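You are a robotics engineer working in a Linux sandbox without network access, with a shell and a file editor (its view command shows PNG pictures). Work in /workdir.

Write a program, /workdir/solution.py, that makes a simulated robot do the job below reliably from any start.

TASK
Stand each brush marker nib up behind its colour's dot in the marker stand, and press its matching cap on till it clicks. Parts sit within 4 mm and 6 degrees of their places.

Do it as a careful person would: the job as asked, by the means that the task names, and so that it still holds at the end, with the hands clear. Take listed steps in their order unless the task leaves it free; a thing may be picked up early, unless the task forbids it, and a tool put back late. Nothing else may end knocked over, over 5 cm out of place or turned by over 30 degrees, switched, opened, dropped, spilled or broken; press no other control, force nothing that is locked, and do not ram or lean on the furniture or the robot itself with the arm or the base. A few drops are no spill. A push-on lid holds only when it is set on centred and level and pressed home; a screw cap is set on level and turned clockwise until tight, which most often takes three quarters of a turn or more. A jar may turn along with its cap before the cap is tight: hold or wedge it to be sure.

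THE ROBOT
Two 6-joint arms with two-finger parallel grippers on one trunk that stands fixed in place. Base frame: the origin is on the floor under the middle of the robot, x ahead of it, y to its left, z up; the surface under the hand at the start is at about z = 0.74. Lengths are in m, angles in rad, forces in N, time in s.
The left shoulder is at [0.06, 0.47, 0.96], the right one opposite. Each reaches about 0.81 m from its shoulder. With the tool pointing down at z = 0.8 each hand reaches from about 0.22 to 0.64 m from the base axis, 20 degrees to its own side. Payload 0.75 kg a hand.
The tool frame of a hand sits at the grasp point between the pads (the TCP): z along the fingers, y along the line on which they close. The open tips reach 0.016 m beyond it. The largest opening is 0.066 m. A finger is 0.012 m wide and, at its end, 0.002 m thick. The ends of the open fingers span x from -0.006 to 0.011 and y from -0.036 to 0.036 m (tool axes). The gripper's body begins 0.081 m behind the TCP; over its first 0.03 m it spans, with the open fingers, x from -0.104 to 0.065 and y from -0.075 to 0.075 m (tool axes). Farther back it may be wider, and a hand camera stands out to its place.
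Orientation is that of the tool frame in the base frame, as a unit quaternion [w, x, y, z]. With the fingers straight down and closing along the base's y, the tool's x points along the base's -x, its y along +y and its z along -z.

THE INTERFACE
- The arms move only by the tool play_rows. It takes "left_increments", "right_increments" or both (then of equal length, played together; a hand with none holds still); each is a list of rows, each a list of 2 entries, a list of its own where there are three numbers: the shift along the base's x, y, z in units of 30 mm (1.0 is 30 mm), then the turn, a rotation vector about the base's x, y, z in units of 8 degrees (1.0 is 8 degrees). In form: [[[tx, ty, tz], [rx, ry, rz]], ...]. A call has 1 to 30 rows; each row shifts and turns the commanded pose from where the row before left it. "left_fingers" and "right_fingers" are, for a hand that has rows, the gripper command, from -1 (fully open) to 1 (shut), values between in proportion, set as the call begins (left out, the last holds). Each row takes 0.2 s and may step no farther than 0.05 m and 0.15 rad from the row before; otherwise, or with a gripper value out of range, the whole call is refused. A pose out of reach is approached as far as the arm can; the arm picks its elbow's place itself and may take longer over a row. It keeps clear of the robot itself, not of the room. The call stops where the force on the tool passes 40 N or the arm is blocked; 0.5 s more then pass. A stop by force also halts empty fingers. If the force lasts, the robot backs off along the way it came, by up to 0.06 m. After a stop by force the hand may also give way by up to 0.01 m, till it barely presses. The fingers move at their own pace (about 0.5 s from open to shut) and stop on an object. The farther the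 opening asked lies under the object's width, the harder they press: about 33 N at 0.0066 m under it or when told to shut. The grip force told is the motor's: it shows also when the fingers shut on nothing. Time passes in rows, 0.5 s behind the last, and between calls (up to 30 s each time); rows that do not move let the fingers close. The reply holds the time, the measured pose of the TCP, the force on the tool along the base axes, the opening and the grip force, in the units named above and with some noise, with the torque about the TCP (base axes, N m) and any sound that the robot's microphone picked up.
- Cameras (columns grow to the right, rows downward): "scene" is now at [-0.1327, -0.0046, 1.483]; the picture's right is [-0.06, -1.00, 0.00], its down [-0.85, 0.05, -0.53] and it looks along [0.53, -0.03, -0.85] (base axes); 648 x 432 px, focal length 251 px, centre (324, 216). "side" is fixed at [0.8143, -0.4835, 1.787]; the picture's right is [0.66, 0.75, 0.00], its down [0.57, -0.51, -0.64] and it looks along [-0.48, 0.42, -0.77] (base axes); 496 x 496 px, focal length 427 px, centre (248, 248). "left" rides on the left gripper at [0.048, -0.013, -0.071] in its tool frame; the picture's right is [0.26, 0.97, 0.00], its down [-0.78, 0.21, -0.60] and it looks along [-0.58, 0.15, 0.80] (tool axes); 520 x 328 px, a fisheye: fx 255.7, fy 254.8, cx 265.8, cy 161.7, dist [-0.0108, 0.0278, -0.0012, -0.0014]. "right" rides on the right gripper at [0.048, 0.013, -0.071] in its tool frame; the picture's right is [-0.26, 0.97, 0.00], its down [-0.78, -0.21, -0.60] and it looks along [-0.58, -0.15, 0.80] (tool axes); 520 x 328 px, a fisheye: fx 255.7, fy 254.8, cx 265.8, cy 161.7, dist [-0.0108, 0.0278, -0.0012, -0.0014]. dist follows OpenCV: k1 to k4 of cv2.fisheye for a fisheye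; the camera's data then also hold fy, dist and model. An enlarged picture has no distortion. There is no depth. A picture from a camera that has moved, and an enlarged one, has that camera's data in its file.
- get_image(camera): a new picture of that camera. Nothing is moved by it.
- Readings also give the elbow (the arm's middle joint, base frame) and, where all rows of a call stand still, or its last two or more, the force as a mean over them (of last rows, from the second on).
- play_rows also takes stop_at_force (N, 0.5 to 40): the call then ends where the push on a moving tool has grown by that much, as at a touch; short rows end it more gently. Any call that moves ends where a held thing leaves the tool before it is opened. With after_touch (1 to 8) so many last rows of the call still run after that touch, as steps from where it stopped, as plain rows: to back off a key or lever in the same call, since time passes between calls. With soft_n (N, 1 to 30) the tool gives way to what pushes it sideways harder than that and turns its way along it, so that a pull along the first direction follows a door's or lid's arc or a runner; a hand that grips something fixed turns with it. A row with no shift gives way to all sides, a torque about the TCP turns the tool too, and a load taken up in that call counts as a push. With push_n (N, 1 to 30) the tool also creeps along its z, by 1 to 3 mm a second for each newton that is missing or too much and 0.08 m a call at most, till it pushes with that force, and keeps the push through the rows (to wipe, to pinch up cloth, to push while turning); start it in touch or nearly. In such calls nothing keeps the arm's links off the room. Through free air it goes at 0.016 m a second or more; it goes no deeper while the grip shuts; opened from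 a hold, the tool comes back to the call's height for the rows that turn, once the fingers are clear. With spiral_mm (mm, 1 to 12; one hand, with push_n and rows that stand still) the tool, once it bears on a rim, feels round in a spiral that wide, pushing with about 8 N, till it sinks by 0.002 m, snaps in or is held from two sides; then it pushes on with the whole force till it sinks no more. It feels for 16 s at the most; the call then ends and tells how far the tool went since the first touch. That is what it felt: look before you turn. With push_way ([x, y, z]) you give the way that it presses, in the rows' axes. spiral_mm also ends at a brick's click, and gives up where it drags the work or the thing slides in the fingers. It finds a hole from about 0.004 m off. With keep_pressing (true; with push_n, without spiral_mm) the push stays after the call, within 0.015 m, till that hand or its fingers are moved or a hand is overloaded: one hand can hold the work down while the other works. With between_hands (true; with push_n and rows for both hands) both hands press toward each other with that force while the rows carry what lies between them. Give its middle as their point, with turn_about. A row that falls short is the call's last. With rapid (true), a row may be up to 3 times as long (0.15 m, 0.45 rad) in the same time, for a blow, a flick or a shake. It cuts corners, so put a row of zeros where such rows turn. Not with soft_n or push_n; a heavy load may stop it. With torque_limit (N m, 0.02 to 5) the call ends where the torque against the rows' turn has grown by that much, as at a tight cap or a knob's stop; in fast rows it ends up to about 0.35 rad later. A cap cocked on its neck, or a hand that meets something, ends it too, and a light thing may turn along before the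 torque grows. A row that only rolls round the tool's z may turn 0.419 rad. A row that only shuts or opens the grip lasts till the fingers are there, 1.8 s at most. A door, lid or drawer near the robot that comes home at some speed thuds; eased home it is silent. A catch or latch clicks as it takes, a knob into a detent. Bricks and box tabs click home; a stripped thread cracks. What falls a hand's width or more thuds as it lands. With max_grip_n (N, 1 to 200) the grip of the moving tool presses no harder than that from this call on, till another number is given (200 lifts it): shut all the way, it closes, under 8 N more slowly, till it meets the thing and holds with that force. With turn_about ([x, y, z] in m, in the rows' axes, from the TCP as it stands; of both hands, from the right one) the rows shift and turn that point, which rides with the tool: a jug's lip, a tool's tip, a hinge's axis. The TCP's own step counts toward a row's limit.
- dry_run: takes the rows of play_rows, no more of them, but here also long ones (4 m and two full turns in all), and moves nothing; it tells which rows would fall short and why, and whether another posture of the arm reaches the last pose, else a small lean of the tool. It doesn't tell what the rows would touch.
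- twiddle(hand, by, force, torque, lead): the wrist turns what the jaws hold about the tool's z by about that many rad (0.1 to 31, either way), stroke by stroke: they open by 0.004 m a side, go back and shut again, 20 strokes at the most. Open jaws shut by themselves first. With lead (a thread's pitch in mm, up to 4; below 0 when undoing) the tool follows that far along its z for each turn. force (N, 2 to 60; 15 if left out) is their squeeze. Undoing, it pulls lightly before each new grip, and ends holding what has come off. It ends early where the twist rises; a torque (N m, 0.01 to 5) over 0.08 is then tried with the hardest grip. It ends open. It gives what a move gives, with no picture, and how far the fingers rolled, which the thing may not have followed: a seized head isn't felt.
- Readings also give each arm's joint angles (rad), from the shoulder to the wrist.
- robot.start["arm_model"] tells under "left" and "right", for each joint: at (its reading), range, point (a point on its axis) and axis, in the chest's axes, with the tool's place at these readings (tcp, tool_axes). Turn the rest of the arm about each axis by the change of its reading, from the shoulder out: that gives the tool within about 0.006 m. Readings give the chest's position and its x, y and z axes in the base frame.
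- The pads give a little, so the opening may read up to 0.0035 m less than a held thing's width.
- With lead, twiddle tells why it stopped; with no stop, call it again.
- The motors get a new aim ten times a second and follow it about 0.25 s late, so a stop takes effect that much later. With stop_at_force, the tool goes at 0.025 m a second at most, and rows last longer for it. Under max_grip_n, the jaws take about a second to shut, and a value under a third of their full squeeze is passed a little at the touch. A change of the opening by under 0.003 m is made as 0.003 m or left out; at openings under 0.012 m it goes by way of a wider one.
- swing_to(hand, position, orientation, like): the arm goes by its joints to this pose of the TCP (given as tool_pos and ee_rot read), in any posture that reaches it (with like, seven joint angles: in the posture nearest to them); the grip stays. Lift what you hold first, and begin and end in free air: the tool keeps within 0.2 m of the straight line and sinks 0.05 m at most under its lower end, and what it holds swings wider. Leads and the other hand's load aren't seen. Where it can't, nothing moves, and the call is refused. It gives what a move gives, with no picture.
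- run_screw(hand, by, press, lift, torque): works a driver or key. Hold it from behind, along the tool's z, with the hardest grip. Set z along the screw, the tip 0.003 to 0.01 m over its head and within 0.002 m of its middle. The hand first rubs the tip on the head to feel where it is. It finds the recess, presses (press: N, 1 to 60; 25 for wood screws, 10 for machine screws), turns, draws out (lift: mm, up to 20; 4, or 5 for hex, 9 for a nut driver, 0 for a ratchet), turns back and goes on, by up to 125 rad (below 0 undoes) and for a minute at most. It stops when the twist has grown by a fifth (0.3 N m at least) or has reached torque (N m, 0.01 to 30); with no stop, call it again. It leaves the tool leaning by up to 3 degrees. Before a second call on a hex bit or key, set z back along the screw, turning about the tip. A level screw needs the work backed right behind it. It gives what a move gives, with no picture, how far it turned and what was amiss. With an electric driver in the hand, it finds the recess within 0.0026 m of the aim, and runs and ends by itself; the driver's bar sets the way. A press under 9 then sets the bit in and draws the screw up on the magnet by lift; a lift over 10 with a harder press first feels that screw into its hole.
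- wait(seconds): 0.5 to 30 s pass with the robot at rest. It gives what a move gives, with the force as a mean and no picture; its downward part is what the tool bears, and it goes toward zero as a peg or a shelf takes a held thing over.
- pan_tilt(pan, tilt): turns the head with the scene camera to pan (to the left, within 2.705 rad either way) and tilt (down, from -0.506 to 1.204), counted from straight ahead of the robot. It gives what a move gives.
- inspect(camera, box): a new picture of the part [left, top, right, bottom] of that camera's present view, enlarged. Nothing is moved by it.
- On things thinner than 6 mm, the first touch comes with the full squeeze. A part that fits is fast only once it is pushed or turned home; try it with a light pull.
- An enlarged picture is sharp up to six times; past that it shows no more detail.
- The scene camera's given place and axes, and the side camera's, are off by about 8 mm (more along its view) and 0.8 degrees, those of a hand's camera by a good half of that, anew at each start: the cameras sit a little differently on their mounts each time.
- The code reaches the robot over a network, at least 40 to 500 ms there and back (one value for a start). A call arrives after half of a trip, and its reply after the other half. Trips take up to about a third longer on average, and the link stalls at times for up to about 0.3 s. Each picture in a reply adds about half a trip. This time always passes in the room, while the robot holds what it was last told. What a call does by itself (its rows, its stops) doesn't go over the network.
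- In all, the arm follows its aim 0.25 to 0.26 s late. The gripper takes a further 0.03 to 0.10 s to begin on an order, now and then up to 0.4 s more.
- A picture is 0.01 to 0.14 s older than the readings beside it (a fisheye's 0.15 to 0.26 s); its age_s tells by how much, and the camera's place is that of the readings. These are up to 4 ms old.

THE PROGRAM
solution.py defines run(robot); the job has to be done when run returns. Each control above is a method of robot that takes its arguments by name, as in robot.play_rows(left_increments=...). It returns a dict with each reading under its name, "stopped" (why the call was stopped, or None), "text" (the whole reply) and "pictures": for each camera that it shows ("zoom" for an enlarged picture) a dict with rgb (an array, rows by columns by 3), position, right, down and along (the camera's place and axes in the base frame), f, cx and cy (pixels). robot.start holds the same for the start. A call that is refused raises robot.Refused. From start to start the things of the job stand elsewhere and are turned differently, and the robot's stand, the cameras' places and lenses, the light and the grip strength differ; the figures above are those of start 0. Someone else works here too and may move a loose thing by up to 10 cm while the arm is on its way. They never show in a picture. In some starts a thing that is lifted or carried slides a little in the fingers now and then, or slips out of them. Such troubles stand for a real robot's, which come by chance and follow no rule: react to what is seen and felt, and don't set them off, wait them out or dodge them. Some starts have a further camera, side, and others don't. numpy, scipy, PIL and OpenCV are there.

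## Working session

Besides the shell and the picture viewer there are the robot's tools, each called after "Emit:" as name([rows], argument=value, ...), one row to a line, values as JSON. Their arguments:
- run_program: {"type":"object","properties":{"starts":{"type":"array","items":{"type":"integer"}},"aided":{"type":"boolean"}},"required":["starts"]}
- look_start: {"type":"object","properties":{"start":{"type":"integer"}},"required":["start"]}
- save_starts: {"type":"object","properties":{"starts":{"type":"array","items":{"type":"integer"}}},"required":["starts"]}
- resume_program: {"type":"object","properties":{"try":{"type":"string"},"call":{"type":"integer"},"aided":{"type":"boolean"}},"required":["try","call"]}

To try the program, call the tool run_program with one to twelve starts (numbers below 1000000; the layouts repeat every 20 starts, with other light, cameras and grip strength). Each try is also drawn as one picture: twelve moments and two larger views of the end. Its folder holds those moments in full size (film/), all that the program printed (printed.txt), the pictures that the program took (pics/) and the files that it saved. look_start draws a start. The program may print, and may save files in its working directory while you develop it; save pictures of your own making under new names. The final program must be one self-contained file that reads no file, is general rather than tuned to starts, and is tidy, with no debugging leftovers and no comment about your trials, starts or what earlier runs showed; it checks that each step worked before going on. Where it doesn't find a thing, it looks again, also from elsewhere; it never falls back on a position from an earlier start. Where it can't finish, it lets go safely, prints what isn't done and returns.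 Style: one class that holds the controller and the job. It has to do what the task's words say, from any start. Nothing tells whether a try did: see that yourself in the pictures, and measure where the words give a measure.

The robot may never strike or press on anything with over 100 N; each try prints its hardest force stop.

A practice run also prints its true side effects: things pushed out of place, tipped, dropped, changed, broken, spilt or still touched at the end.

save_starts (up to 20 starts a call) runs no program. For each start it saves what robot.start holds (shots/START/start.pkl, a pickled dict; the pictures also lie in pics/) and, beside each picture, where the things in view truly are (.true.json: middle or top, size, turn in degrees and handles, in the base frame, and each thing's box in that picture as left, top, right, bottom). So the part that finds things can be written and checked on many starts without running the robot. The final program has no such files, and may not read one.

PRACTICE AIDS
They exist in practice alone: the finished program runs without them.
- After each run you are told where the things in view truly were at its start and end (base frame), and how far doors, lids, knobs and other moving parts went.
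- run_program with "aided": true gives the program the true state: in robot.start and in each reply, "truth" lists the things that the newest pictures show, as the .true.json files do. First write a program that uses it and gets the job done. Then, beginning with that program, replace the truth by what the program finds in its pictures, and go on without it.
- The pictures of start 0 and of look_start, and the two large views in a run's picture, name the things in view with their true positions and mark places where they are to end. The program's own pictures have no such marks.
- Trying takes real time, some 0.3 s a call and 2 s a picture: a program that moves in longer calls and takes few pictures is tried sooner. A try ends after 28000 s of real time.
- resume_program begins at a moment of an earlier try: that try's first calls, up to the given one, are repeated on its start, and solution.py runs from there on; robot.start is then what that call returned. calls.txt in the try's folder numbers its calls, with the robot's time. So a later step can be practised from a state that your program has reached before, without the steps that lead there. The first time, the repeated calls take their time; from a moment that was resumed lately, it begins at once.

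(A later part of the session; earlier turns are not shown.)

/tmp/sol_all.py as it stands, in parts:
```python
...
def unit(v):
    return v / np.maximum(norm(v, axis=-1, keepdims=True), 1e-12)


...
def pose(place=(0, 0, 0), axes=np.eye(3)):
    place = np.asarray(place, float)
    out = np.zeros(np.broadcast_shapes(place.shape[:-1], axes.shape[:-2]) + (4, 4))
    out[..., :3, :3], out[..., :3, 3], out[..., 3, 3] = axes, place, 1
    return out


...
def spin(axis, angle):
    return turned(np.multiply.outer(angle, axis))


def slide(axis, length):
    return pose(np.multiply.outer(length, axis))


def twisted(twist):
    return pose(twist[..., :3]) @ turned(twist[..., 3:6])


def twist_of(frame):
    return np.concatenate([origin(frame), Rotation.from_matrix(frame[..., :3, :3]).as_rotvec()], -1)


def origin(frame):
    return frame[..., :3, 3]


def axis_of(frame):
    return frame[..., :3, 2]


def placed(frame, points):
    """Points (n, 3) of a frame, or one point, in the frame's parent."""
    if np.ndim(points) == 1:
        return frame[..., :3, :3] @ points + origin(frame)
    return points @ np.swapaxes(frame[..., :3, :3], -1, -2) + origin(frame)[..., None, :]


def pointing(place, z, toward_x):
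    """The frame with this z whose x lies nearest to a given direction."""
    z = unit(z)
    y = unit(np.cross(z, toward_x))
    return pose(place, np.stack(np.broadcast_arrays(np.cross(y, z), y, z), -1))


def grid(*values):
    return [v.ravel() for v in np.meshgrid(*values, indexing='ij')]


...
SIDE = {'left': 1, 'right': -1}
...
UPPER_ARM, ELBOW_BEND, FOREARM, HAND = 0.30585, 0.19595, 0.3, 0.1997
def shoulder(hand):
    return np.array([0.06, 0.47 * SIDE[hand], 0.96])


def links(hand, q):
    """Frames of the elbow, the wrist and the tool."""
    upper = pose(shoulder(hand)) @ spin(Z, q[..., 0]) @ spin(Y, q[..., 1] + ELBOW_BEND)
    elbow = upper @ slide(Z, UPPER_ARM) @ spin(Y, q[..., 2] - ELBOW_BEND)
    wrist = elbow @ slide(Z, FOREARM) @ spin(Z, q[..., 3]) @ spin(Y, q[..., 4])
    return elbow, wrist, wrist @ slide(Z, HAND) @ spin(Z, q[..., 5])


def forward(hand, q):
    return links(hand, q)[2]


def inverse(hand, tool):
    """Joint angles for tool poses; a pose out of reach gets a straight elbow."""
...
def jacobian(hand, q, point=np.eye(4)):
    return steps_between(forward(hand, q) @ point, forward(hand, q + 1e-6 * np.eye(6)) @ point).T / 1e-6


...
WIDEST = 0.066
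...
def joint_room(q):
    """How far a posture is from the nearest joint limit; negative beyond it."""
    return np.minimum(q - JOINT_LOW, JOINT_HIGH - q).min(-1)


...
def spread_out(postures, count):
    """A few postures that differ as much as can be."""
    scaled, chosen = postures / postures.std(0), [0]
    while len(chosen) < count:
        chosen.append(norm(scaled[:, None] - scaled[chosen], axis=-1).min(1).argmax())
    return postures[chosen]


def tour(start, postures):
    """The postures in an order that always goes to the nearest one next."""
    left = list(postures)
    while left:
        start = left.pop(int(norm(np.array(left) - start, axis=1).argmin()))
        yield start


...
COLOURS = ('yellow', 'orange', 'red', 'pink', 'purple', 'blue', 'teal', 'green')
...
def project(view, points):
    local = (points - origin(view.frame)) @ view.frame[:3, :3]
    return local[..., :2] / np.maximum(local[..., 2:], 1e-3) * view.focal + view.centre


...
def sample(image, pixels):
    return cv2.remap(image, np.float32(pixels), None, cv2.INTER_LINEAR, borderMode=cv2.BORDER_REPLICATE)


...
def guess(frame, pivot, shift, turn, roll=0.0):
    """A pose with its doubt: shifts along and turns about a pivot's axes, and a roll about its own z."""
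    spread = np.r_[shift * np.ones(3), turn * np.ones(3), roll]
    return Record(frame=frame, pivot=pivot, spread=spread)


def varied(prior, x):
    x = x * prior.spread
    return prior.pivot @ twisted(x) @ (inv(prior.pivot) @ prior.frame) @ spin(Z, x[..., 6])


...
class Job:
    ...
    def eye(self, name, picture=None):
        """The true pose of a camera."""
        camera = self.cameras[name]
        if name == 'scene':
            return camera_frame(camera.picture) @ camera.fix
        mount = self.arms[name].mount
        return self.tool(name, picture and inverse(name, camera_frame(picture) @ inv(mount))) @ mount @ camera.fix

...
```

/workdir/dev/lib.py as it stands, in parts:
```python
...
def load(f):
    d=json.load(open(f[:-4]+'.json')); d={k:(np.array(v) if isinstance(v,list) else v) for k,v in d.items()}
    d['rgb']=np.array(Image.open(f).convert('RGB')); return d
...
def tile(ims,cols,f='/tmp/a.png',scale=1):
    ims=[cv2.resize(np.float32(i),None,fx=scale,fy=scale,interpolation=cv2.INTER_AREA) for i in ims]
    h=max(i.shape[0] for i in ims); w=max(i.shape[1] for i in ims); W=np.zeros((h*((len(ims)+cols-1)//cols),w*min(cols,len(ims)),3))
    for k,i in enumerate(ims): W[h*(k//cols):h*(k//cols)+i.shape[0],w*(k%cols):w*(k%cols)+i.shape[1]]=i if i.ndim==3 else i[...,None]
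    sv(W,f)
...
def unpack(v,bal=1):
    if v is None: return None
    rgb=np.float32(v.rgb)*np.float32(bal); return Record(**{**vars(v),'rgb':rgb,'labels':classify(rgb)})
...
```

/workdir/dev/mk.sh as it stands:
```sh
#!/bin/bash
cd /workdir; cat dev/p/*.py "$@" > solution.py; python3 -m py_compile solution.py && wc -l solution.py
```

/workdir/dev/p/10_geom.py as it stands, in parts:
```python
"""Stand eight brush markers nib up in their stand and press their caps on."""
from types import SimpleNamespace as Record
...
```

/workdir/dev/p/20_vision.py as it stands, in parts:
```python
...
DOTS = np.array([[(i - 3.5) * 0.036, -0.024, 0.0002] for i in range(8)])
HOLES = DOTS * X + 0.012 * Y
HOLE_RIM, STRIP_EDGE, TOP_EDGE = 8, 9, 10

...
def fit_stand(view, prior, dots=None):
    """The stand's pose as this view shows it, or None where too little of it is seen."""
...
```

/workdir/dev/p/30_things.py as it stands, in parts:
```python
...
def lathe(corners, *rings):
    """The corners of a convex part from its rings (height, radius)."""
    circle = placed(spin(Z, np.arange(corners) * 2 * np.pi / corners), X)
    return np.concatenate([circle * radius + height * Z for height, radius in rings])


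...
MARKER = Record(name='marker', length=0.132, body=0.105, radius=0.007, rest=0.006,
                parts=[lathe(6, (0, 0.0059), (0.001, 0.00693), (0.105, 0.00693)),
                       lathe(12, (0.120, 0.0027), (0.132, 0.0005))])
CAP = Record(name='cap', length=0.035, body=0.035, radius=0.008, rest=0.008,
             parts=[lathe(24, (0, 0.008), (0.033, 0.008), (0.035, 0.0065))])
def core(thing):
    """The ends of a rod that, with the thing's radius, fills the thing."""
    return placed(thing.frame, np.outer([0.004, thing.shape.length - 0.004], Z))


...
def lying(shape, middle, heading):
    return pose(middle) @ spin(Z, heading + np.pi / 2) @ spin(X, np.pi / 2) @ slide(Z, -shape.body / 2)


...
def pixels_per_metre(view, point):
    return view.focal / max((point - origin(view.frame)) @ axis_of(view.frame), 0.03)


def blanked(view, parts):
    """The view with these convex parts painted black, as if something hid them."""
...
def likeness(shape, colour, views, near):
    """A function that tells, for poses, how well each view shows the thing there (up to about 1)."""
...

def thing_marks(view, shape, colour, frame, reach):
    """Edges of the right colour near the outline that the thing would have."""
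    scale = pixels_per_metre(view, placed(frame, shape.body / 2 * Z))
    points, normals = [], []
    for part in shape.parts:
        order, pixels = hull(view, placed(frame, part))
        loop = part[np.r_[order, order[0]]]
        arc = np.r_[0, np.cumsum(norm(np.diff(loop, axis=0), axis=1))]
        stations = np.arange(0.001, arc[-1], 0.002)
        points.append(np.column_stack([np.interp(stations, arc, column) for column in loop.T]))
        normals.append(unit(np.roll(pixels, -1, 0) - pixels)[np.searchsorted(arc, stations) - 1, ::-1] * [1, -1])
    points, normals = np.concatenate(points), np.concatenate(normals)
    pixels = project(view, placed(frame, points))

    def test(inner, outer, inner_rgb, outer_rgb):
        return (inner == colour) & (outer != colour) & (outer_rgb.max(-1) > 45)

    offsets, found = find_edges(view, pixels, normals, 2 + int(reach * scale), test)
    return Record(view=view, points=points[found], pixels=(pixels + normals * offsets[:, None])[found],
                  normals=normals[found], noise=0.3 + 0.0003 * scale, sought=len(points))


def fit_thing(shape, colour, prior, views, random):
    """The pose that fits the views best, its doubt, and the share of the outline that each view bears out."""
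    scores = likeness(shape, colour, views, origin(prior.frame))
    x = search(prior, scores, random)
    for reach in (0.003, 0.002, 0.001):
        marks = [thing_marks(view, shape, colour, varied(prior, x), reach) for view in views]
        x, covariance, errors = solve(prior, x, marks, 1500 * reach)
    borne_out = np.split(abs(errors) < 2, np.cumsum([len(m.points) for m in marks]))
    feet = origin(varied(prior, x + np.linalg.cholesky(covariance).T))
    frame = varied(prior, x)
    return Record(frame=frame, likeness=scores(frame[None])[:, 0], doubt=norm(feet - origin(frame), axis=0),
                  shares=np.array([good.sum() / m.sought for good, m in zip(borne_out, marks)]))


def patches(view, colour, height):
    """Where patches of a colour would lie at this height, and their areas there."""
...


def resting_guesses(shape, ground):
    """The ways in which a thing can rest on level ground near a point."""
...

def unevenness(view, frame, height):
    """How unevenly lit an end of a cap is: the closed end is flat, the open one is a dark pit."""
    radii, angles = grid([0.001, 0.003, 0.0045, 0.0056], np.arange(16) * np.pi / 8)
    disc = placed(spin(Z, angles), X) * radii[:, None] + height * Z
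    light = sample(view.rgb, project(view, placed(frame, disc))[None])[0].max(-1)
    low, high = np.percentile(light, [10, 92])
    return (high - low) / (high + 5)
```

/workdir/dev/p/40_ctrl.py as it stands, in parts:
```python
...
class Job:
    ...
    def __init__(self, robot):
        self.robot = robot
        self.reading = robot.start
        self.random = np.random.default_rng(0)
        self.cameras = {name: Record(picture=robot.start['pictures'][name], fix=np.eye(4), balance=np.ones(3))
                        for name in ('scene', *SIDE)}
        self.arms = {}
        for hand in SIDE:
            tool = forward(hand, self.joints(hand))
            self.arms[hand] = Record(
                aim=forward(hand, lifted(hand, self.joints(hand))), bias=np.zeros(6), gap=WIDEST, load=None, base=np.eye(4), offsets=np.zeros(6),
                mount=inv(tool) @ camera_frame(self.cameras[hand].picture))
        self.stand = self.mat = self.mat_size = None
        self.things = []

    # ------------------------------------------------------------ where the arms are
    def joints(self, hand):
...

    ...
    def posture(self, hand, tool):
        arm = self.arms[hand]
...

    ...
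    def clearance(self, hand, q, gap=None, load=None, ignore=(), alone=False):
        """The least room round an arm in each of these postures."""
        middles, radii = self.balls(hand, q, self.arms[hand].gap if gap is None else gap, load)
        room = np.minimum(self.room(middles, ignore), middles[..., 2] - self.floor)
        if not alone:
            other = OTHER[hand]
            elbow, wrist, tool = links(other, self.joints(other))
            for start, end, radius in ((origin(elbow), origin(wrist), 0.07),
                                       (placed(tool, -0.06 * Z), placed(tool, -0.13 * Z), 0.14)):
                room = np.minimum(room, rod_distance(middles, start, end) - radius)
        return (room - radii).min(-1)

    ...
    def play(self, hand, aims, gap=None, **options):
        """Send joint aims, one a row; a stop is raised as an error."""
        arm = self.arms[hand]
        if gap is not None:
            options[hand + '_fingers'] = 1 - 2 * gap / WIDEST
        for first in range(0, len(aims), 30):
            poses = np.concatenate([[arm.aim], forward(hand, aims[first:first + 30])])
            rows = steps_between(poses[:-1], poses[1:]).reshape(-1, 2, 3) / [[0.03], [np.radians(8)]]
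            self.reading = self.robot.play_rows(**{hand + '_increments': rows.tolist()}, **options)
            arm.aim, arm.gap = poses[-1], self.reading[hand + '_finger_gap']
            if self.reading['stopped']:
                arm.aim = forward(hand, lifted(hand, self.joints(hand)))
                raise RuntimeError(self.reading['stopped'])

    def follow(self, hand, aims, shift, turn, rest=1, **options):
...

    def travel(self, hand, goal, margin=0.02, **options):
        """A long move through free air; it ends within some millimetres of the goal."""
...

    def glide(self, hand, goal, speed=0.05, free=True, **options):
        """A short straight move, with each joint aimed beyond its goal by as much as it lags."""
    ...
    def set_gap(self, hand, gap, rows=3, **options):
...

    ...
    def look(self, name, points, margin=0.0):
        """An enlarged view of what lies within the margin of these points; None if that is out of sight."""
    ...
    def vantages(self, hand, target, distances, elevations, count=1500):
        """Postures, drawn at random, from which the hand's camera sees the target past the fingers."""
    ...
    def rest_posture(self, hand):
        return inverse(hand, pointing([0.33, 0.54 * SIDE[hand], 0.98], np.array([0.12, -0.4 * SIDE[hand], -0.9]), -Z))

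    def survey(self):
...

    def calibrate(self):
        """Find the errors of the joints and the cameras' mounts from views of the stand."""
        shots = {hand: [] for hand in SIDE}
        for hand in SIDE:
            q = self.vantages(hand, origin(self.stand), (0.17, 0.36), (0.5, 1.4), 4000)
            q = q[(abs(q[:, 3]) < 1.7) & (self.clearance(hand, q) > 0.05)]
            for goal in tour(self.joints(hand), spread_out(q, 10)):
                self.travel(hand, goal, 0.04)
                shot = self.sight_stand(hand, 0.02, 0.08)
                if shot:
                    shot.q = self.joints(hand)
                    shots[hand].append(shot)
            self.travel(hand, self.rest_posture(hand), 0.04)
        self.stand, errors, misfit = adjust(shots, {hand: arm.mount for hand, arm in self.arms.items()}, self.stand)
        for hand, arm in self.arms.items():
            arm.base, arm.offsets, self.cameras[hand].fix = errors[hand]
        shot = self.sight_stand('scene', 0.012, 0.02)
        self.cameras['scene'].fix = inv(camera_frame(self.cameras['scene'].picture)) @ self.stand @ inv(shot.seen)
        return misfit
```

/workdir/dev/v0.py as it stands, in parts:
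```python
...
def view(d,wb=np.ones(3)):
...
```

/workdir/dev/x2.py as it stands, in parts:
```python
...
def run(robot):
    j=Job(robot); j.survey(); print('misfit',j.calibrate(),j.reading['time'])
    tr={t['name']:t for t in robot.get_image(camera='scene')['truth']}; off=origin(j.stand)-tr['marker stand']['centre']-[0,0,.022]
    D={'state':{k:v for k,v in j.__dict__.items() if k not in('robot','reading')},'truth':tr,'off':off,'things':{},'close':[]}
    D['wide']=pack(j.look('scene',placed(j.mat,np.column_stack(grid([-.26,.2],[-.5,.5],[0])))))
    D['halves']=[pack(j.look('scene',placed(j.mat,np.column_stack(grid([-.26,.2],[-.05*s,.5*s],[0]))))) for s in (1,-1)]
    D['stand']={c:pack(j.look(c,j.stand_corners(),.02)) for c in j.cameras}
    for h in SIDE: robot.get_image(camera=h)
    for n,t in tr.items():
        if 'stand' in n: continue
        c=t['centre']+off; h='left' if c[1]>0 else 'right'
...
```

```bash
cd /workdir; cat > /tmp/c7.py <<'E'
import sys; sys.path.insert(0,'/workdir/dev')
from lib import *
A={n:pickle.load(open(f'/workdir/runs/009_start{n}/shots.pkl','rb')) for n in (9,22)}
A.update({n:v[:3] for n,v in pickle.load(open('/tmp/shots.pkl','rb')).items() if n<3})
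TR={9:[.464,-.068],22:[.403,.006],0:[.467,-.017],1:[.52,-.031],2:[.403,.006]}
def grav(h,q):
    e,w,t=links(h,q[...,None,:]+1e-6*np.eye(7,6,-1)); U=9.81*(.9*origin(e)[...,2]+.6*origin(w)[...,2]+.8*placed(t,np.array([-.012,0,-.11]))[...,2]); return (U[...,1:]-U[...,:1])/1e-6
def fit(shots,mounts,stand,opt):
    m6=np.r_[[.002]*3,[.005]*3]; o=np.ones(6)
    per=np.r_[.03,.012,.012,.08,.03,.06,.004,.004,.006,.008,.008,.008,np.r_[.004,.004,.002]*('b' in opt),np.r_[.005,.005,0]*('t' in opt),np.r_[0,.003,.003,.01,.01,.01]*('g' in opt),o*.01*('n' in opt),o*.005*('e' in opt),o*.005*('e' in opt),o*.003*('k' in opt),np.r_[[.002]*3]*('l' in opt),m6*('x' in opt),m6*('x' in opt),m6*('x' in opt),m6*('x' in opt)]
    sp=np.r_[.03,.03,.008,.1,per,per]; act=sp>0; D={}
    for h in SIDE:
        S=[s for s in shots if s.hand==h]; W=[]
        for s in S:
            R=(forward(h,s.q)@mounts[h])[:3,:3]; J=np.kron(np.eye(2),R.T)@jacobian(h,s.q,mounts[h])
            W.append(inv(np.linalg.cholesky(J@J.T*4.5e-4**2+s.cov+np.diag([3e-5]*3+[1e-4]*3)**2)))
        q=np.array([s.q for s in S]); D[h]=q,np.array([s.seen for s in S]),np.array(W),grav(h,q),np.sign(np.diff(q,axis=0,prepend=q[:1]))
    def full(x): y=np.zeros(len(sp)); y[act]=x; return y*sp
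    def res(x):
        y=full(x); st=stand@pose(y[:3])@spin(Z,y[3]); o=[x]
        for h,p in zip(SIDE,y[4:].reshape(2,-1)):
            q,seen,W,G,B=D[h]; q=q+p[:6]+G*p[18:24]+q*p[24:30]+np.sin(q)*p[30:36]+np.cos(q)*p[36:42]+B*p[42:48]
            T=pose(shoulder(h))@twisted(p[12:18])@spin(Z,q[:,0])@twisted(p[51:57])@spin(Y,q[:,1]+ELBOW_BEND)@slide(Z,UPPER_ARM+p[48])@twisted(p[57:63])@spin(Y,q[:,2]-ELBOW_BEND)@slide(Z,FOREARM+p[49])@twisted(p[63:69])@spin(Z,q[:,3])@twisted(p[69:75])@spin(Y,q[:,4])@slide(Z,HAND+p[50])@spin(Z,q[:,5])
            o.append((W@twist_of(inv(T@mounts[h]@twisted(p[6:12]))@st@inv(seen))[...,None]).ravel())
        return np.concatenate(o)
    s=least_squares(res,np.zeros(act.sum())); y=full(s.x)
    return placed(stand,y[:3]),2*s.cost+np.linalg.slogdet(s.jac.T@s.jac)[1],y[4:].reshape(2,-1)
if __name__=='__main__':
  np.set_printoptions(precision=1)
  for opt in ('bt','btg','btn','bte','btk','btl','btx','btgx','tgl','gl','tglx'):
    print('%5s'%opt,end='')
    for n in A: p,r,y=fit(*A[n],opt); print(' |%5.0f %5.1f%5.1f%5.1f'%(r,*((p-[*TR[n],.792])*1e3)),end='')
    print()
  for n in (9,22):
    for k,v in pickle.load(open(f'/workdir/runs/009_start{n}/log.pkl','rb')).items(): print(n,k,v.mean(0)*1e3,v.std(0)*1e3,(v[-1]-v[0])*1e3)
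E
python3 /tmp/c7.py
```

```text
   bt |  923  -3.8  1.1  1.3 |  877   0.7  0.3  1.2 |  853   6.9  3.0  0.4 |  547   4.6 -3.3  0.5 |  510   0.9  0.8  1.0
  btg |  965  -3.8  1.2  1.3 |  900   0.7  0.4  1.3 |  886   7.0  3.1  0.3 |  585   4.7 -3.3  0.5 |  545   0.9  0.8  1.1
  btn |  979  -3.9  1.0  1.5 |  947   0.7  0.3  1.2 |  914   7.0  3.2  0.4 |  611   4.4 -3.0  0.9 |  571   0.8  0.7  1.3
  bte |  988  -3.9  1.2  1.6 |  945   0.7  0.3  1.3 |  888   7.0  3.1  0.5 |  619   4.4 -2.9  0.9 |  573   0.7  0.7  1.4
  btk |  943  -3.8  1.1  1.3 |  898   0.7  0.3  1.1 |  915   6.9  3.0  0.4 |  619   4.6 -3.3  0.5 |  573   0.8  0.8  1.2
  btl |  934  -4.0  0.9  1.3 |  889   0.8  0.0  1.1 |  867   7.0  3.3  0.3 |  553   4.4 -3.0  0.5 |  525   0.9  0.6  0.9
  btx |  997  -4.1  1.1  1.5 |  979   0.8 -0.0  0.7 |  643   6.2  2.3  0.8 |  591   4.3 -3.0  0.5 |  592   1.0  0.4  0.9
 btgx | 1020  -4.0  1.2  1.5 |  992   0.8  0.1  1.1 |  676   6.2  2.2  0.8 |  622   4.4 -3.1  0.5 |  614   1.0  0.4  0.9
  tgl | 1189  -3.4 -0.2  0.5 | 1162   1.4  0.8 -0.0 | 1549   4.8  3.1  2.6 |  690   3.5 -2.4  1.3 |  741   1.9  1.1 -0.3
   gl | 1404  -3.4 -0.3  0.7 | 1554   1.4  1.7 -0.3 | 1983   3.0  3.2  4.5 |  975   3.0 -1.4  1.7 |  951   2.0  1.5 -0.3
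 tglx | 1197  -3.3  0.2  0.2 | 1106   1.5  0.2  0.8 |  891   4.7  2.1  3.7 |  681   3.5 -2.0  2.4 |  678   1.7  0.6  0.1
9 1 [ -5.7  12.5   1.    7.3   9.6 -10.9] [2.7 2.1 2.7 3.2 1.8 4.4] [-3.  0.  0.  2.  1. -5.]
9 4 [-7.4 12.9  1.7  6.6  8.8 -9.3] [1.2 0.9 1.6 2.2 1.4 2.3] [-1.  0. -1. -3.  2.  4.]
9 12 [-8.  13.2  0.3  6.9  9.3 -9. ] [0.8 1.7 1.4 1.7 0.9 2.5] [ 0.  0. -2. -1.  1.  4.]
9 hold [-6.8 16.2 -0.3  5.9  9.3 -7.2] [0.9 0.5 1.  0.  0.  0. ] [2. 1. 3. 0. 0. 0.]
9 wait [-5.5 18.5  2.1  5.9  8.9 -8.5] [0.9 1.2 0.9 0.  0.5 0.9] [ 2.  4.  2.  0. -1. -2.]
22 1 [-6.1  6.3  2.7 -7.   5.2  7.2] [4.8 2.3 3.6 8.8 3.5 8. ] [ 12.  -3.   3.   0. -10.   7.]
22 4 [-9.8  5.6  4.   0.6  3.  -2.6] [2.5 3.  1.8 9.2 3.4 8.7] [ 1.  6. -2. 12. -1. -7.]
22 12 [ -9.    7.6   5.3   8.6   3.6 -10.7] [1.8 1.2 2.4 6.  3.2 6.4] [ -5.   1.  -7. -17.   9.  16.]
22 hold [-9.9 10.3  3.7  0.6  7.2 -2.1] [0.9 1.  1.3 0.  0.  0. ] [2. 2. 4. 0. 0. 0.]
22 wait [-7.4 13.3  6.5  1.9  7.2 -6.1] [0.  1.2 0.7 0.7 0.  0. ] [0. 4. 2. 2. 0. 0.]
```

```bash
cd /workdir; python3 - <<'E'
s=open('/workdir/dev/p/30_things.py').read()
s=s.replace("def thing_marks(view, shape, colour, frame, reach):\n    \"\"\"Edges of the right colour near the outline that the thing would have.\"\"\"","def thing_marks(view, shape, colour, frame, reach, held):\n    \"\"\"Edges of the right colour near the thing's outline; a held thing's edges to black are the fingers'.\"\"\"")
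s=s.replace("(outer_rgb.max(-1) > 45)","(outer_rgb.max(-1) >= 45 * held)")
s=s.replace("def fit_thing(shape, colour, prior, views, random):","def fit_thing(shape, colour, prior, views, random, held=False):").replace("varied(prior, x), reach) for view","varied(prior, x), reach, held) for view")
s=s[:s.index("def unevenness")]+'''def unevenness(view, frame, height):
    """How unevenly lit an end of a cap is: the closed end is flat, the open one is a dark pit."""
    disc = lathe(16, *[(height, radius) for radius in (0.0015, 0.0032, 0.0045, 0.0056)])
    shifts = np.column_stack(grid(*[np.linspace(-0.0015, 0.0015, 7)] * 2, [0]))
    light = sample(view.rgb, project(view, placed(frame, disc + shifts[:, None]))).max(-1)
    low, high = np.percentile(light, [8, 92], axis=1)
    return ((high - low) / (high + 8)).min()


'''
open('/workdir/dev/p/30_things.py','w').write(s)
E
cat > /tmp/d3.py <<'E'
import sys; sys.path.insert(0,'/workdir/dev')
from lib import *
np.set_printoptions(precision=2)
rng=np.random.default_rng(0); T=[]
for n in (9,22,37):
    d=pickle.load(open(f'/workdir/runs/008_start{n}/data.pkl','rb')); st=d['state']['stand']; fl=st[2,3]-.044
    for name,t in d['truth'].items():
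        if 'cap' not in name or t['tilt']<45: continue
        col=COLOURS.index(name.split()[0]); c=t['centre']+d['off']; fr=lying(CAP,c,np.radians(t['yaw']))
        for v in d['things'][name]+[v for m,v in d['close'] if m==name]:
            v=unpack(v); F=[fit_thing(CAP,col,guess(lying(CAP,c,np.radians(t['yaw'])+k),pose(c),(.003,.003,.002),(.004,.004,.1)),[v],rng) for k in(0,np.pi)]
            e=unit(origin(v.frame)-c)@axis_of(fr); ff=F[int(e<0)]; u=unevenness(v,ff.frame,.035)
            p=project(v,c); w=.025*pixels_per_metre(v,c); im=cv2.warpAffine(np.uint8(v.rgb),np.array([[80/w,0,80-p[0]*80/w],[0,80/w,80-p[1]*80/w]]),(160,160))
            cv2.putText(im,'%.2f f%.2f s%.2f'%(u,abs(e),ff.shares[0]),(2,12),0,.45,(255,255,255)); T.append(im)
tile(T,12)
E
python3 /tmp/d3.py
```

```text
(no output)
```

View /tmp/a.png

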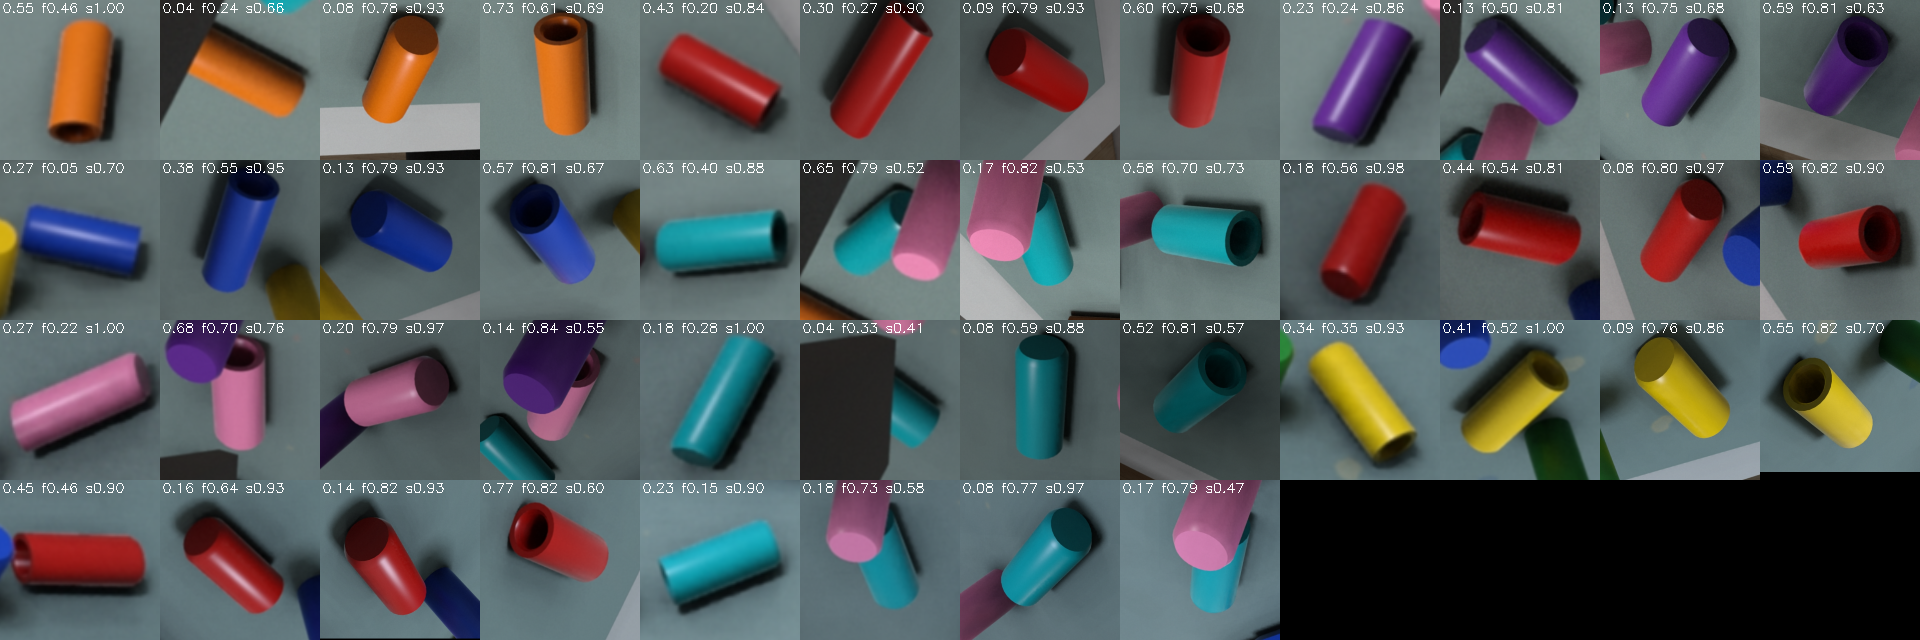

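```bash
cd /workdir; cat >> dev/p/30_things.py <<'E'
def nib_seen(view, colour, frame):
    """How much of the marker's colour shows where its nib would be."""
    spots = np.column_stack(grid(*[np.linspace(-0.003, 0.003, 5)] * 2, np.linspace(0.119, 0.131, 7)))
    return sample(np.float32(view.labels == colour), project(view, placed(frame, spots))[None]).mean()


def end_for_end(shape, frame):
    return frame @ slide(Z, shape.body) @ spin(X, np.pi)


def middle_of(thing):
    return placed(thing.frame, thing.shape.body / 2 * Z)


# ---------------------------------------------------------------- grips

GAP = 0.025                                       # the opening with which the fingers go round a thing
TIPS = np.column_stack(grid([-0.003, 0.007], [-GAP / 2 - 0.002, GAP / 2 + 0.002], [0.016]))
# A grip: the tool's lean toward the thing's lower end, the side of the camera, the height on the thing.
MARKER.grips = np.column_stack(grid(np.radians([-28, -14, 0, 12, 20, 28, 36, 45, 54]), [0, np.pi], [0.092, 0.072, 0.04]))
CAP.grips = np.column_stack(grid(np.radians([-20, 0, 12, 20, 28, 36, 45, 54, 70, 86]), [0, np.pi], [0.024, 0.016]))


def gripping(frame, grips, round_by, floor):
    """Tool poses for grips taken from a side of the thing, and how far the tips get past its axis."""
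    upright = abs(axis_of(frame)[..., 2:]) > 0.7
    frame = pointing(origin(frame), axis_of(frame), np.where(upright, X, Z))
    tool = (frame @ slide(Z, grips[..., 2]) @ spin(Z, round_by) @ spin(Y, -np.pi / 2 - grips[..., 0])
            @ spin(Z, grips[..., 1]) @ pose([-0.002, 0, -0.007]))
    too_low = np.maximum(floor + 0.0008 - placed(tool, TIPS)[..., 2].min(-1), 0)
    back = too_low / np.maximum(-axis_of(tool)[..., 2], 0.05)
    return tool @ slide(Z, -back), 0.009 - back


E
python3 - <<'E'
s=open('/workdir/dev/p/40_ctrl.py').read()
s=s.replace("""        room = np.minimum(self.room(middles, ignore), middles[..., 2] - self.floor)
""","""        fine = radii < 0.0085                     # fingertips and what they hold may touch the mat
        room = np.minimum(self.room(middles, ignore), middles[..., 2] - self.floor + 0.009 * fine) - 0.003 * ~fine
""")
s=s.replace("""        self.things = []
""","""        self.markers, self.caps = [
            [Record(name='%s %s' % (name, shape.name), colour=colour, shape=shape, frame=None, state='loose', known=False)
             for colour, name in enumerate(COLOURS)] for shape in (MARKER, CAP)]
        self.things = self.markers + self.caps
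""")
s=s.replace("""(0.17, 0.36), (0.5, 1.4), 4000)
            q = q[(abs(q[:, 3]) < 1.7) & (self.clearance(hand, q) > 0.05)]
            for goal in tour(self.joints(hand), spread_out(q, 10)):""","""(0.17, 0.45), (0.55, 1.4), 5000)
            q = q[(abs(q[:, 3]) < 1.7) & (self.clearance(hand, q) > 0.05) & (origin(self.tool(hand, q))[:, 2] < 1.1)]
            for goal in tour(self.joints(hand), spread_out(q, 12)):""")
s=s.replace("pointing([0.33, 0.54 * SIDE[hand], 0.98], np.array([0.12, -0.4 * SIDE[hand], -0.9]), -Z)","pointing([0.33, 0.54 * SIDE[hand], 1.0], np.array([0.12, -0.52 * SIDE[hand], -0.85]), -Z)")
open('/workdir/dev/p/40_ctrl.py','w').write(s)
E
cat > dev/p/50_find.py <<'E'
    # ------------------------------------------------------------ finding things

    def without_doubles(self, view, thing):
        """The view with all else of the thing's colour hidden: its dot and its marker or cap."""
        parts = [placed(self.stand, DOTS[thing.colour] + lathe(16, (0, 0.01)))]
        partner = (self.caps if thing.shape is MARKER else self.markers)[thing.colour]
        if partner.frame is not None:
            shown = partner.shape.parts[:1] if thing.state in ('perched', 'home') else partner.shape.parts
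            parts += [placed(partner.frame, part) for part in shown]
        return blanked(view, parts)

    def measure(self, thing, prior, views):
        views = [self.without_doubles(view, thing) for view in views if view]
        return fit_thing(thing.shape, thing.colour, prior, views, self.random, thing.state == 'held')

    def views_at_stand(self, points, cameras=('scene', *SIDE)):
        """Views of these points, each lined up with the stand where enough of that shows."""
        around = np.concatenate([np.reshape(points, (-1, 3)), [points[0] * [1, 1, 0] + self.stand[2, 3] * Z]])
        views = [view for view in (self.look(name, around, 0.05) for name in cameras) if view]
        for view in views:
            fit = fit_stand(view, guess(self.stand, view.frame, 0.0015, 0.003))
            if fit:
                view.frame = self.stand @ inv(fit.frame) @ view.frame
        return views

    def table_views(self):
        length, width = self.mat_size + 0.1
        return [self.look('scene', placed(self.mat, np.column_stack(grid([-length, length], [-0.08 * side, width * side], [0]))))
                for side in (1, -1)]

    def spot(self, thing, views):
        """The best fit of a resting thing to any patch of its colour, or None."""
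        fits = []
        for view in views:
            view = self.without_doubles(view, thing)
            places, areas = patches(view, thing.colour, self.floor + 0.01)
            likely = (areas > 6e-5) & (areas < 4e-3) & (self.room(places, [t.name for t in self.things]) > -0.01)
            likely &= (abs(placed(inv(self.mat), places)[:, :2]) < self.mat_size + 0.12).all(1)
            for place in places[likely][np.argsort(-areas[likely])][:3]:
                fits += [fit_thing(thing.shape, thing.colour, prior, [view], self.random)
                         for prior in resting_guesses(thing.shape, place - 0.01 * Z)]
        return max([fit for fit in fits if fit.likeness[0] > 0.4], default=None,
                   key=lambda fit: fit.likeness[0] + fit.shares[0])

    def take_stock(self):
        """Bring the places of the stand and of all loose things up to date."""
        views = self.table_views()
        for thing in self.things:
            if thing.state != 'loose':
                continue
            if thing.frame is None or likeness(thing.shape, thing.colour, views, middle_of(thing))(thing.frame[None]).max() < 0.6:
                fit = self.spot(thing, views)
                thing.frame, thing.known = fit and fit.frame, False

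    def resting(self, thing, shift=0.003, turn=0.08):
        return guess(thing.frame, pose(middle_of(thing)), (shift, shift, 0.0015), (0.004, 0.004, turn))

    def examine(self, thing):
        """A close look at a loose thing: how it rests, and which end is which."""
        if thing.frame is None:
            raise RuntimeError('it is nowhere to be seen')
        if thing.known:
            return
        ground = np.r_[middle_of(thing)[:2], self.floor]
        view = self.look('scene', ground, 0.08)
        fits = [self.measure(thing, prior, [view]) for prior in resting_guesses(thing.shape, ground)]
        thing.frame = max(fits, key=lambda fit: fit.likeness[0] + fit.shares[0]).frame
        other_way = end_for_end(thing.shape, thing.frame)
        if thing.shape is MARKER:
            thing.frame = max(thing.frame, other_way, key=lambda frame: nib_seen(view, thing.colour, frame))
        elif thing.frame[2, 2] < 0.7 and self.is_reversed(thing):
            thing.frame = other_way
        thing.known = True

    def is_reversed(self, cap):
        """Whether the end taken for the cap's top is its mouth; a hand's camera looks at the ends."""
        middle, evidence, side = middle_of(cap), 0, 0
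        hand = 'left' if middle[1] > 0 else 'right'
        q = self.vantages(hand, middle, (0.14, 0.24), (0.55, 1.0), 5000)
        q = q[self.clearance(hand, q) > 0.02]
        sights = unit(placed(self.tool(hand, q), origin(self.arms[hand].mount)) - middle)
        facing = sights @ axis_of(cap.frame)
        ends = middle + np.outer(np.sign(facing), axis_of(cap.frame)) * CAP.length / 2
        hidden = self.room(ends + np.multiply.outer(np.arange(1, 9) * 0.008, sights), [cap.name]).min(0) < 0.007
        cost = 0.06 * norm(q - self.joints(hand), axis=1) - abs(facing) + 2 * hidden
        for _ in range(4):
            best = np.argmin(cost + (facing * side > 0))
            side, cost[best] = np.sign(facing[best]), np.inf
            self.travel(hand, q[best])
            view, prior = self.look(hand, middle, 0.03), self.resting(cap)
            prior.frame = cap.frame if side > 0 else end_for_end(CAP, cap.frame)
            fit = self.measure(cap, prior, [view])
            if fit.shares[0] < 0.4:
                cap.frame = None
                raise RuntimeError('it is no longer where it was')
            evidence += facing[best] * (unevenness(view, fit.frame, CAP.length) - 0.3)
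            if abs(evidence) > 0.09:
                break
        return evidence > 0

E
cat > dev/p/60_plan.py <<'E'
    # ------------------------------------------------------------ planning

    def seat(self, thing):
        """Where the thing belongs."""
        if thing.shape is MARKER:
            return self.stand @ pose(HOLES[thing.colour] - HOLE_DEPTH * Z)
        return pose(placed(self.markers[thing.colour].frame, MARKER.body * Z))

    def strain(self, hand, tools, ignore):
        """How awkward it is to work at these tool poses, coming and going from behind or from above."""
        q = self.posture(hand, np.array([tools, tools @ slide(Z, -0.035), slide(Z, 0.035) @ tools]))
        slack = np.minimum(joint_room(q).min(0), 0.9 - abs(q - q[0]).max((0, -1)))
        room = np.full(slack.shape, -1.0)
        for part in np.array_split(np.flatnonzero(slack > 0), 1 + (slack > 0).sum() // 300):
            room[part] = self.clearance(hand, q[:, part], GAP, ignore=ignore, alone=True).min(0)
        return np.where(room > -0.006, 3 * np.exp(-room.clip(-0.01) / 0.005) + 2 * np.exp(-slack.clip(0) / 0.08), np.inf)

    def ways_to_grip(self, hand, thing, frames, ignore):
        """For each pose of the thing and each grip, the least cost and the side to come from."""
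        upright = abs(frames[0, 2, 2]) > 0.7
        sides = np.radians(np.arange(0, 360, 10) if upright else np.arange(-24, 25, 8))
        tools, bite = gripping(frames[:, None, None], thing.shape.grips[:, None], sides, self.floor)
        cost = np.full(bite.shape, np.inf)
        cost[bite > 0.001] = self.strain(hand, tools[bite > 0.001], ignore) + 8 * np.exp(-bite[bite > 0.001] / 0.0012)
        return cost.min(-1), sides[cost.argmin(-1)]

    def free_spots(self, thing):
        """Poses in which the thing could be put down on the mat, well clear of all else."""
        count = 1500
        places = placed(self.mat, self.random.uniform(-1, 1, (count, 3)) * np.r_[self.mat_size, 0])
        frames = pose(places) if thing.shape is CAP else lying(
            MARKER, places + MARKER.rest * Z, self.random.uniform(-np.pi, np.pi, count))
        spine = placed(frames, np.outer(np.linspace(0, thing.shape.length, 8), Z))
        free = (abs(placed(inv(self.mat), spine)[..., :2]) < self.mat_size - 0.02).all((1, 2))
        sight = unit(origin(self.eye('scene')) - spine)
        for distance, need in ((0, 0.028), (0.03, 0.012), (0.06, 0.012), (0.1, 0.01), (0.14, 0.01)):
            free &= self.room(spine + distance * sight, [thing.name]).min(1) > need
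        return frames[free][:60 if thing.shape is CAP else 110]

    def plan(self, thing):
        """The hand and the grip for a thing, and where to put it down if one grip can't bring it home."""
        grips, own = thing.shape.grips, [thing.name]
        take = {hand: self.ways_to_grip(hand, thing, thing.frame[None], own) for hand in SIDE}
        liking = np.where(grips[:, 0] < 0, np.inf, 30 * (grips[0, 2] - grips[:, 2]))
        give = {hand: liking + self.ways_to_grip(hand, thing, self.seat(thing)[None],
                                                 own + [self.markers[thing.colour].name])[0] for hand in SIDE}
        costs, spots = np.array([take[hand][0] + give[hand] for hand in SIDE]), [None]
        if costs.min() > min(take[hand][0].min() for hand in SIDE) + 3:
            frames = self.free_spots(thing)
            there = {hand: self.ways_to_grip(hand, thing, frames, own)[0] for hand in SIDE}
            onward = np.min([there[hand] + give[hand] for hand in SIDE], (0, 2))
            staged = np.array([take[hand][0] + there[hand] + onward[:, None] + 1.5 for hand in SIDE])
            costs, spots = np.concatenate([costs, staged], 1), [None, *frames]
        if not np.isfinite(costs.min()):
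            raise RuntimeError('neither hand can get at it')
        which, spot, grip = np.unravel_index(costs.argmin(), costs.shape)
        hand = list(SIDE)[which]
        return Record(hand=hand, grip=grips[grip], side=take[hand][1][0, grip], spot=spots[spot], cost=costs.min())

    def best_turn(self, hand, frame):
        """An upright pose for the held thing, turned about its axis as suits the arm best."""
        load = self.arms[hand].load
        frames = frame @ spin(Z, np.radians(np.arange(0, 360, 4)))
        cost = self.strain(hand, frames @ inv(load.hold), [load.name, self.markers[load.colour].name])
        if not np.isfinite(cost.min()):
            raise RuntimeError('it sits badly in the fingers')
        return frames[cost.argmin()]

E
cat > dev/p/70_act.py <<'E'
    # ------------------------------------------------------------ handling things

    def pick(self, thing, plan):
        hand, arm = plan.hand, self.arms[plan.hand]
        tool = gripping(thing.frame, plan.grip, plan.side, self.floor)[0]
        self.travel(hand, self.posture(hand, tool @ slide(Z, -0.035)), gap=GAP)
        self.glide(hand, tool @ slide(Z, -0.025))
        fit = self.measure(thing, self.resting(thing), [self.look(hand, core(thing), 0.02)])
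        if fit.shares[0] < 0.2:
            thing.frame = None
            raise RuntimeError('it is no longer where it was')
        floor = self.floor + fit.frame[2, 3] - thing.frame[2, 3]
        thing.frame = fit.frame
        tool = gripping(thing.frame, plan.grip, plan.side, floor)[0]
        self.settle(hand, tool @ slide(Z, -0.016), (0.0012, 0.0012, 0.003))
        self.settle(hand, tool, (0.0012, 0.0012, 0.001))
        self.set_gap(hand, 0, 6)
        thing.state, thing.hold, arm.load = 'held', inv(self.tool(hand)) @ thing.frame, thing
        self.glide(hand, slide(Z, 0.035) @ self.tool(hand))

    def check_hold(self, hand, views, shift=0.003, turn=0.1):
        load, tool = self.arms[hand].load, self.tool(hand)
        fit = self.measure(load, guess(tool @ load.hold, tool @ slide(Z, 0.01), (shift, 0.0012, shift), (0.02, turn, 0.02), 0.4), views)
        load.frame, load.hold = fit.frame, inv(tool) @ fit.frame
        return fit

E
sed -i 's/^HOLE_RIM, STRIP/HOLE_DEPTH = 0.03\n&/' dev/p/20_vision.py
cat > dev/dbg.py <<'E'

import pickle,time,os
from PIL import Image
np.set_printoptions(precision=1,suppress=True,linewidth=220)
LOG=open('log.txt','w')
def say(*a): print(*a,file=LOG,flush=True)
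def pack(v): return v and Record(rgb=np.uint8(v.rgb.round().clip(0,255)),frame=v.frame,focal=v.focal,centre=v.centre)
class Dbg(Job):
    n=0
    def t(s): return '%.0f'%s.reading['time']
    def true(s,name):
        tr={t['name']:t for t in s.reading.get('truth') or []}; t=tr.get(name.replace(' marker',' brush marker').replace(' cap',' marker cap'))
        if 'marker stand' in tr and not hasattr(s,'off'): s.off=origin(s.stand)-tr['marker stand']['centre']-[0,0,.022]
        return t and hasattr(s,'off') and Record(c=t['centre']+s.off,tilt=t['tilt'],z=np.array(t['foot_top_z'])+s.off[2])
    def measure(s,thing,prior,views):
        f=super().measure(thing,prior,views); s.n+=1; tr=s.true(thing.name); os.makedirs('m',exist_ok=True)
        if prior.spread[5]!=0.4:
            pickle.dump(Record(name=thing.name,colour=thing.colour,state=thing.state,prior=prior,fit=f,views=[pack(s.without_doubles(v,thing)) for v in views if v]),open('m/%03d.pkl'%s.n,'wb'))
            say(s.t(),' m%d'%s.n,thing.name,thing.state,'d',twist_of(inv(prior.pivot)@f.frame@inv(prior.frame)@prior.pivot)[:3]*1e3,'turn %.1f tilt %.1f'%(np.degrees(norm(np.cross(axis_of(f.frame),axis_of(prior.frame)))),np.degrees(np.arccos(min(1,f.frame[2,2])))),'like',np.int32(f.likeness*100),'sh',np.int32(f.shares*100),'doubt',f.doubt*1e3,*(['err',(placed(f.frame,thing.shape.length/2*Z)-tr.c)*1e3,tr.tilt] if tr else []))
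        return f
    def plan(s,thing):
        t=time.process_time(); p=super().plan(thing)
        say(s.t(),'PLAN',thing.name,p.hand,'lean %.0f cam %s s %.0f side %.0f cost %.1f'%(np.degrees(p.grip[0]),'below' if p.grip[1] else 'above',p.grip[2]*1e3,np.degrees(p.side),p.cost),'' if p.spot is None else 'via %s'%(origin(p.spot)*100),'cpu %.1f'%(time.process_time()-t)); return p
    def settle(s,hand,*a,**k):
        t=s.reading['time']; m=super().settle(hand,*a,**k); say(s.t(),' settle',m*1e3,'%.0fs'%(s.reading['time']-t)); return m
    def play(s,hand,aims,gap=None,**o):
        try: super().play(hand,aims,gap,**o)
        finally:
            r=s.reading; extra={k:v for k,v in r.items() if not k.startswith(('left','right','chest','head')) and k not in('time','text','truth','pictures') and v}
            if extra: say(s.t(),'  !',extra)
    def st(s,hand,tag,name):
        r=s.reading; tr=s.true(name); say(s.t(),tag,'tcp',origin(s.tool(hand))*1e3,'F',r[hand+'_force'],'gap',r[hand+'_finger_gap'],r[hand+'_finger_force'],*(['true',tr.c*1e3,tr.tilt,tr.z*1e3,'in hand',placed(inv(s.tool(hand)),tr.c)*1e3] if tr else []))
E
cat > dev/x4.py <<'E'
def run(robot):
    j=Dbg(robot); j.survey(); say('misfit',j.calibrate(),j.t()); t=time.process_time(); j.take_stock(); say('stock cpu',time.process_time()-t)
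    for th in j.things:
        tr=j.true(th.name); say(th.name,th.frame is not None and ((middle_of(th)-(tr.c if tr else 0))*1e3,round(th.frame[2,2])))
    for c in (2,3):
        th=j.markers[c]; j.examine(th); p=j.plan(th); h=p.hand; j.pick(th,p); j.st(h,'lifted',th.name); robot.get_image(camera=h)
        F=j.best_turn(h,j.seat(th)); at=lambda z: slide(Z,HOLE_DEPTH+z)@F@inv(th.hold)
        j.travel(h,j.posture(h,at(.025))); j.glide(h,at(.012)); j.st(h,'hover',th.name); robot.get_image(camera=h)
        for z in (.004,.003):
            th.frame=j.tool(h)@th.hold; j.check_hold(h,j.views_at_stand(core(th))); F=pointing(origin(F),Z,th.frame[:3,0]); j.settle(h,at(z),point=origin(th.hold)); j.st(h,'low',th.name)
        for z in (-.004,-.012,-.02):
            j.glide(h,at(z),.012,False); j.st(h,'in %s'%((placed(j.tool(h),origin(th.hold))-origin(F))*1e3),th.name)
        j.set_gap(h,GAP,5); j.st(h,'open',th.name); j.glide(h,j.tool(h)@slide(Z,-.035)); j.travel(h,j.rest_posture(h),gap=WIDEST)
        th.state='home'; j.arms[h].load=None; th.frame=F
        th.frame=j.measure(th,guess(F,F@slide(Z,.015),(.0007,.0007,.004),(.04,.04,1e-4),.4),j.views_at_stand(core(th))).frame; say('in stand',placed(inv(j.stand),origin(th.frame))*1e3)
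    for c in (2,3):
        th=j.caps[c]; j.examine(th); p=j.plan(th); h=p.hand; j.pick(th,p); j.st(h,'lifted',th.name); robot.get_image(camera=h)
        F=j.best_turn(h,j.seat(th)); at=lambda z: slide(axis_of(j.markers[c].frame),z)@F@inv(th.hold)
        j.travel(h,j.posture(h,at(.05))); j.glide(h,at(.036)); j.st(h,'hover',th.name); robot.get_image(camera=h)
        th.frame=j.tool(h)@th.hold; j.check_hold(h,j.views_at_stand(core(th))); F=pointing(origin(F),Z,th.frame[:3,0]); j.settle(h,at(.03),point=origin(th.hold))
        for z in (.02,.012,.006,.001):
            j.glide(h,at(z),.012,False); j.st(h,'on %s'%((placed(j.tool(h),origin(th.hold))-origin(F))*1e3),th.name)
        j.views_at_stand(core(th))
        a0=inverse(h,j.arms[h].aim); q0=j.joints(h); Jz=jacobian(h,q0,th.hold)[2]; K=np.array([300,130,130,25,40,15.])
        for f in (3,6,9,12,15,18,21,24,27):
            try: j.follow(h,[a0-f*Jz/K],.004,.05)
            except RuntimeError as e: say(e); break
            j.st(h,'press %d %s'%(f,(placed(j.tool(h),origin(th.hold))-origin(F))*1e3),th.name)
            r=j.reading; say('     defl',(inverse(h,j.arms[h].aim)-j.joints(h)-a0+q0)*1e3,'tau',jacobian(h,j.joints(h)).T@np.r_[r[h+'_force'],r[h+'_moment']]*10,[l for l in r['text'].split('\n') if 'lick' in l or 'ound' in l])
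        j.views_at_stand(core(th))
        j.follow(h,[a0],.008,.05); j.set_gap(h,GAP,5); j.st(h,'open',th.name); j.glide(h,j.tool(h)@slide(Z,-.035)); th.state='home'; j.arms[h].load=None; th.frame=F; j.travel(h,j.rest_posture(h),gap=WIDEST)
        j.measure(th,guess(F,F,(.003,.003,.004),(.04,.04,1e-4)),j.views_at_stand(core(th)))
E
dev/mk.sh dev/dbg.py dev/x4.py
```

```text
1117 solution.py
```

Emit:
run_program(starts=[0], aided=true)

```text
start 0: the program ran to its end; ended at 354 s after 223 calls; force stops 0; side effects: none; picture: runs/010_start0/film.png
truly, at the start (base frame, m): marker stand middle [0.467, -0.017, 0.77], turned -89.0 degrees; yellow brush marker middle [0.542, 0.256, 0.754], turned 112.0 degrees; orange brush marker middle [0.502, -0.296, 0.754], turned 69.0 degrees; red brush marker middle [0.434, 0.253, 0.754], turned 113.0 degrees; pink brush marker middle [0.39, -0.298, 0.754], turned 71.0 degrees; purple brush marker middle [0.562, -0.286, 0.754], turned 66.0 degrees; blue brush marker middle [0.384, 0.26, 0.754], turned 117.0 degrees; teal brush marker middle [0.45, -0.289, 0.754], turned 67.0 degrees; green brush marker middle [0.492, 0.262, 0.754], turned 115.0 degrees; yellow marker cap middle [0.322, -0.249, 0.756], turned -71.0 degrees; orange marker cap middle [0.318, 0.169, 0.765], turned 91.0 degrees; red marker cap middle [0.33, -0.366, 0.765], turned 91.0 degrees; pink marker cap middle [0.315, 0.273, 0.765], turned 91.0 degrees; purple marker cap middle [0.314, 0.325, 0.765], turned 91.0 degrees; blue marker cap middle [0.329, -0.314, 0.765], turned 91.0 degrees; teal marker cap middle [0.317, 0.221, 0.765], turned 91.0 degrees
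truly, at the end (base frame, m): marker stand middle [0.465, -0.018, 0.77], turned -89.0 degrees; yellow brush marker middle [0.542, 0.256, 0.754], turned 112.0 degrees; orange brush marker middle [0.502, -0.296, 0.754], turned 69.0 degrees; red brush marker middle [0.446, 0.252, 0.754], turned -179.0 degrees; pink brush marker middle [0.477, 0.0, 0.826], turned -123.0 degrees; purple brush marker middle [0.561, -0.286, 0.754], turned 66.0 degrees; blue brush marker middle [0.384, 0.26, 0.754], turned 118.0 degrees; teal brush marker middle [0.45, -0.289, 0.754], turned 66.0 degrees; green brush marker middle [0.492, 0.262, 0.754], turned 116.0 degrees; yellow marker cap middle [0.317, -0.25, 0.756], turned -166.0 degrees; orange marker cap middle [0.318, 0.169, 0.765], turned 91.0 degrees; red marker cap middle [0.488, 0.042, 0.799], turned 117.0 degrees; pink marker cap middle [0.477, 0.0, 0.883], turned -96.0 degrees; purple marker cap middle [0.314, 0.325, 0.765], turned 91.0 degrees; blue marker cap middle [0.329, -0.314, 0.765], turned 91.0 degrees; teal marker cap middle [0.316, 0.221, 0.765], turned 91.0 degrees
```

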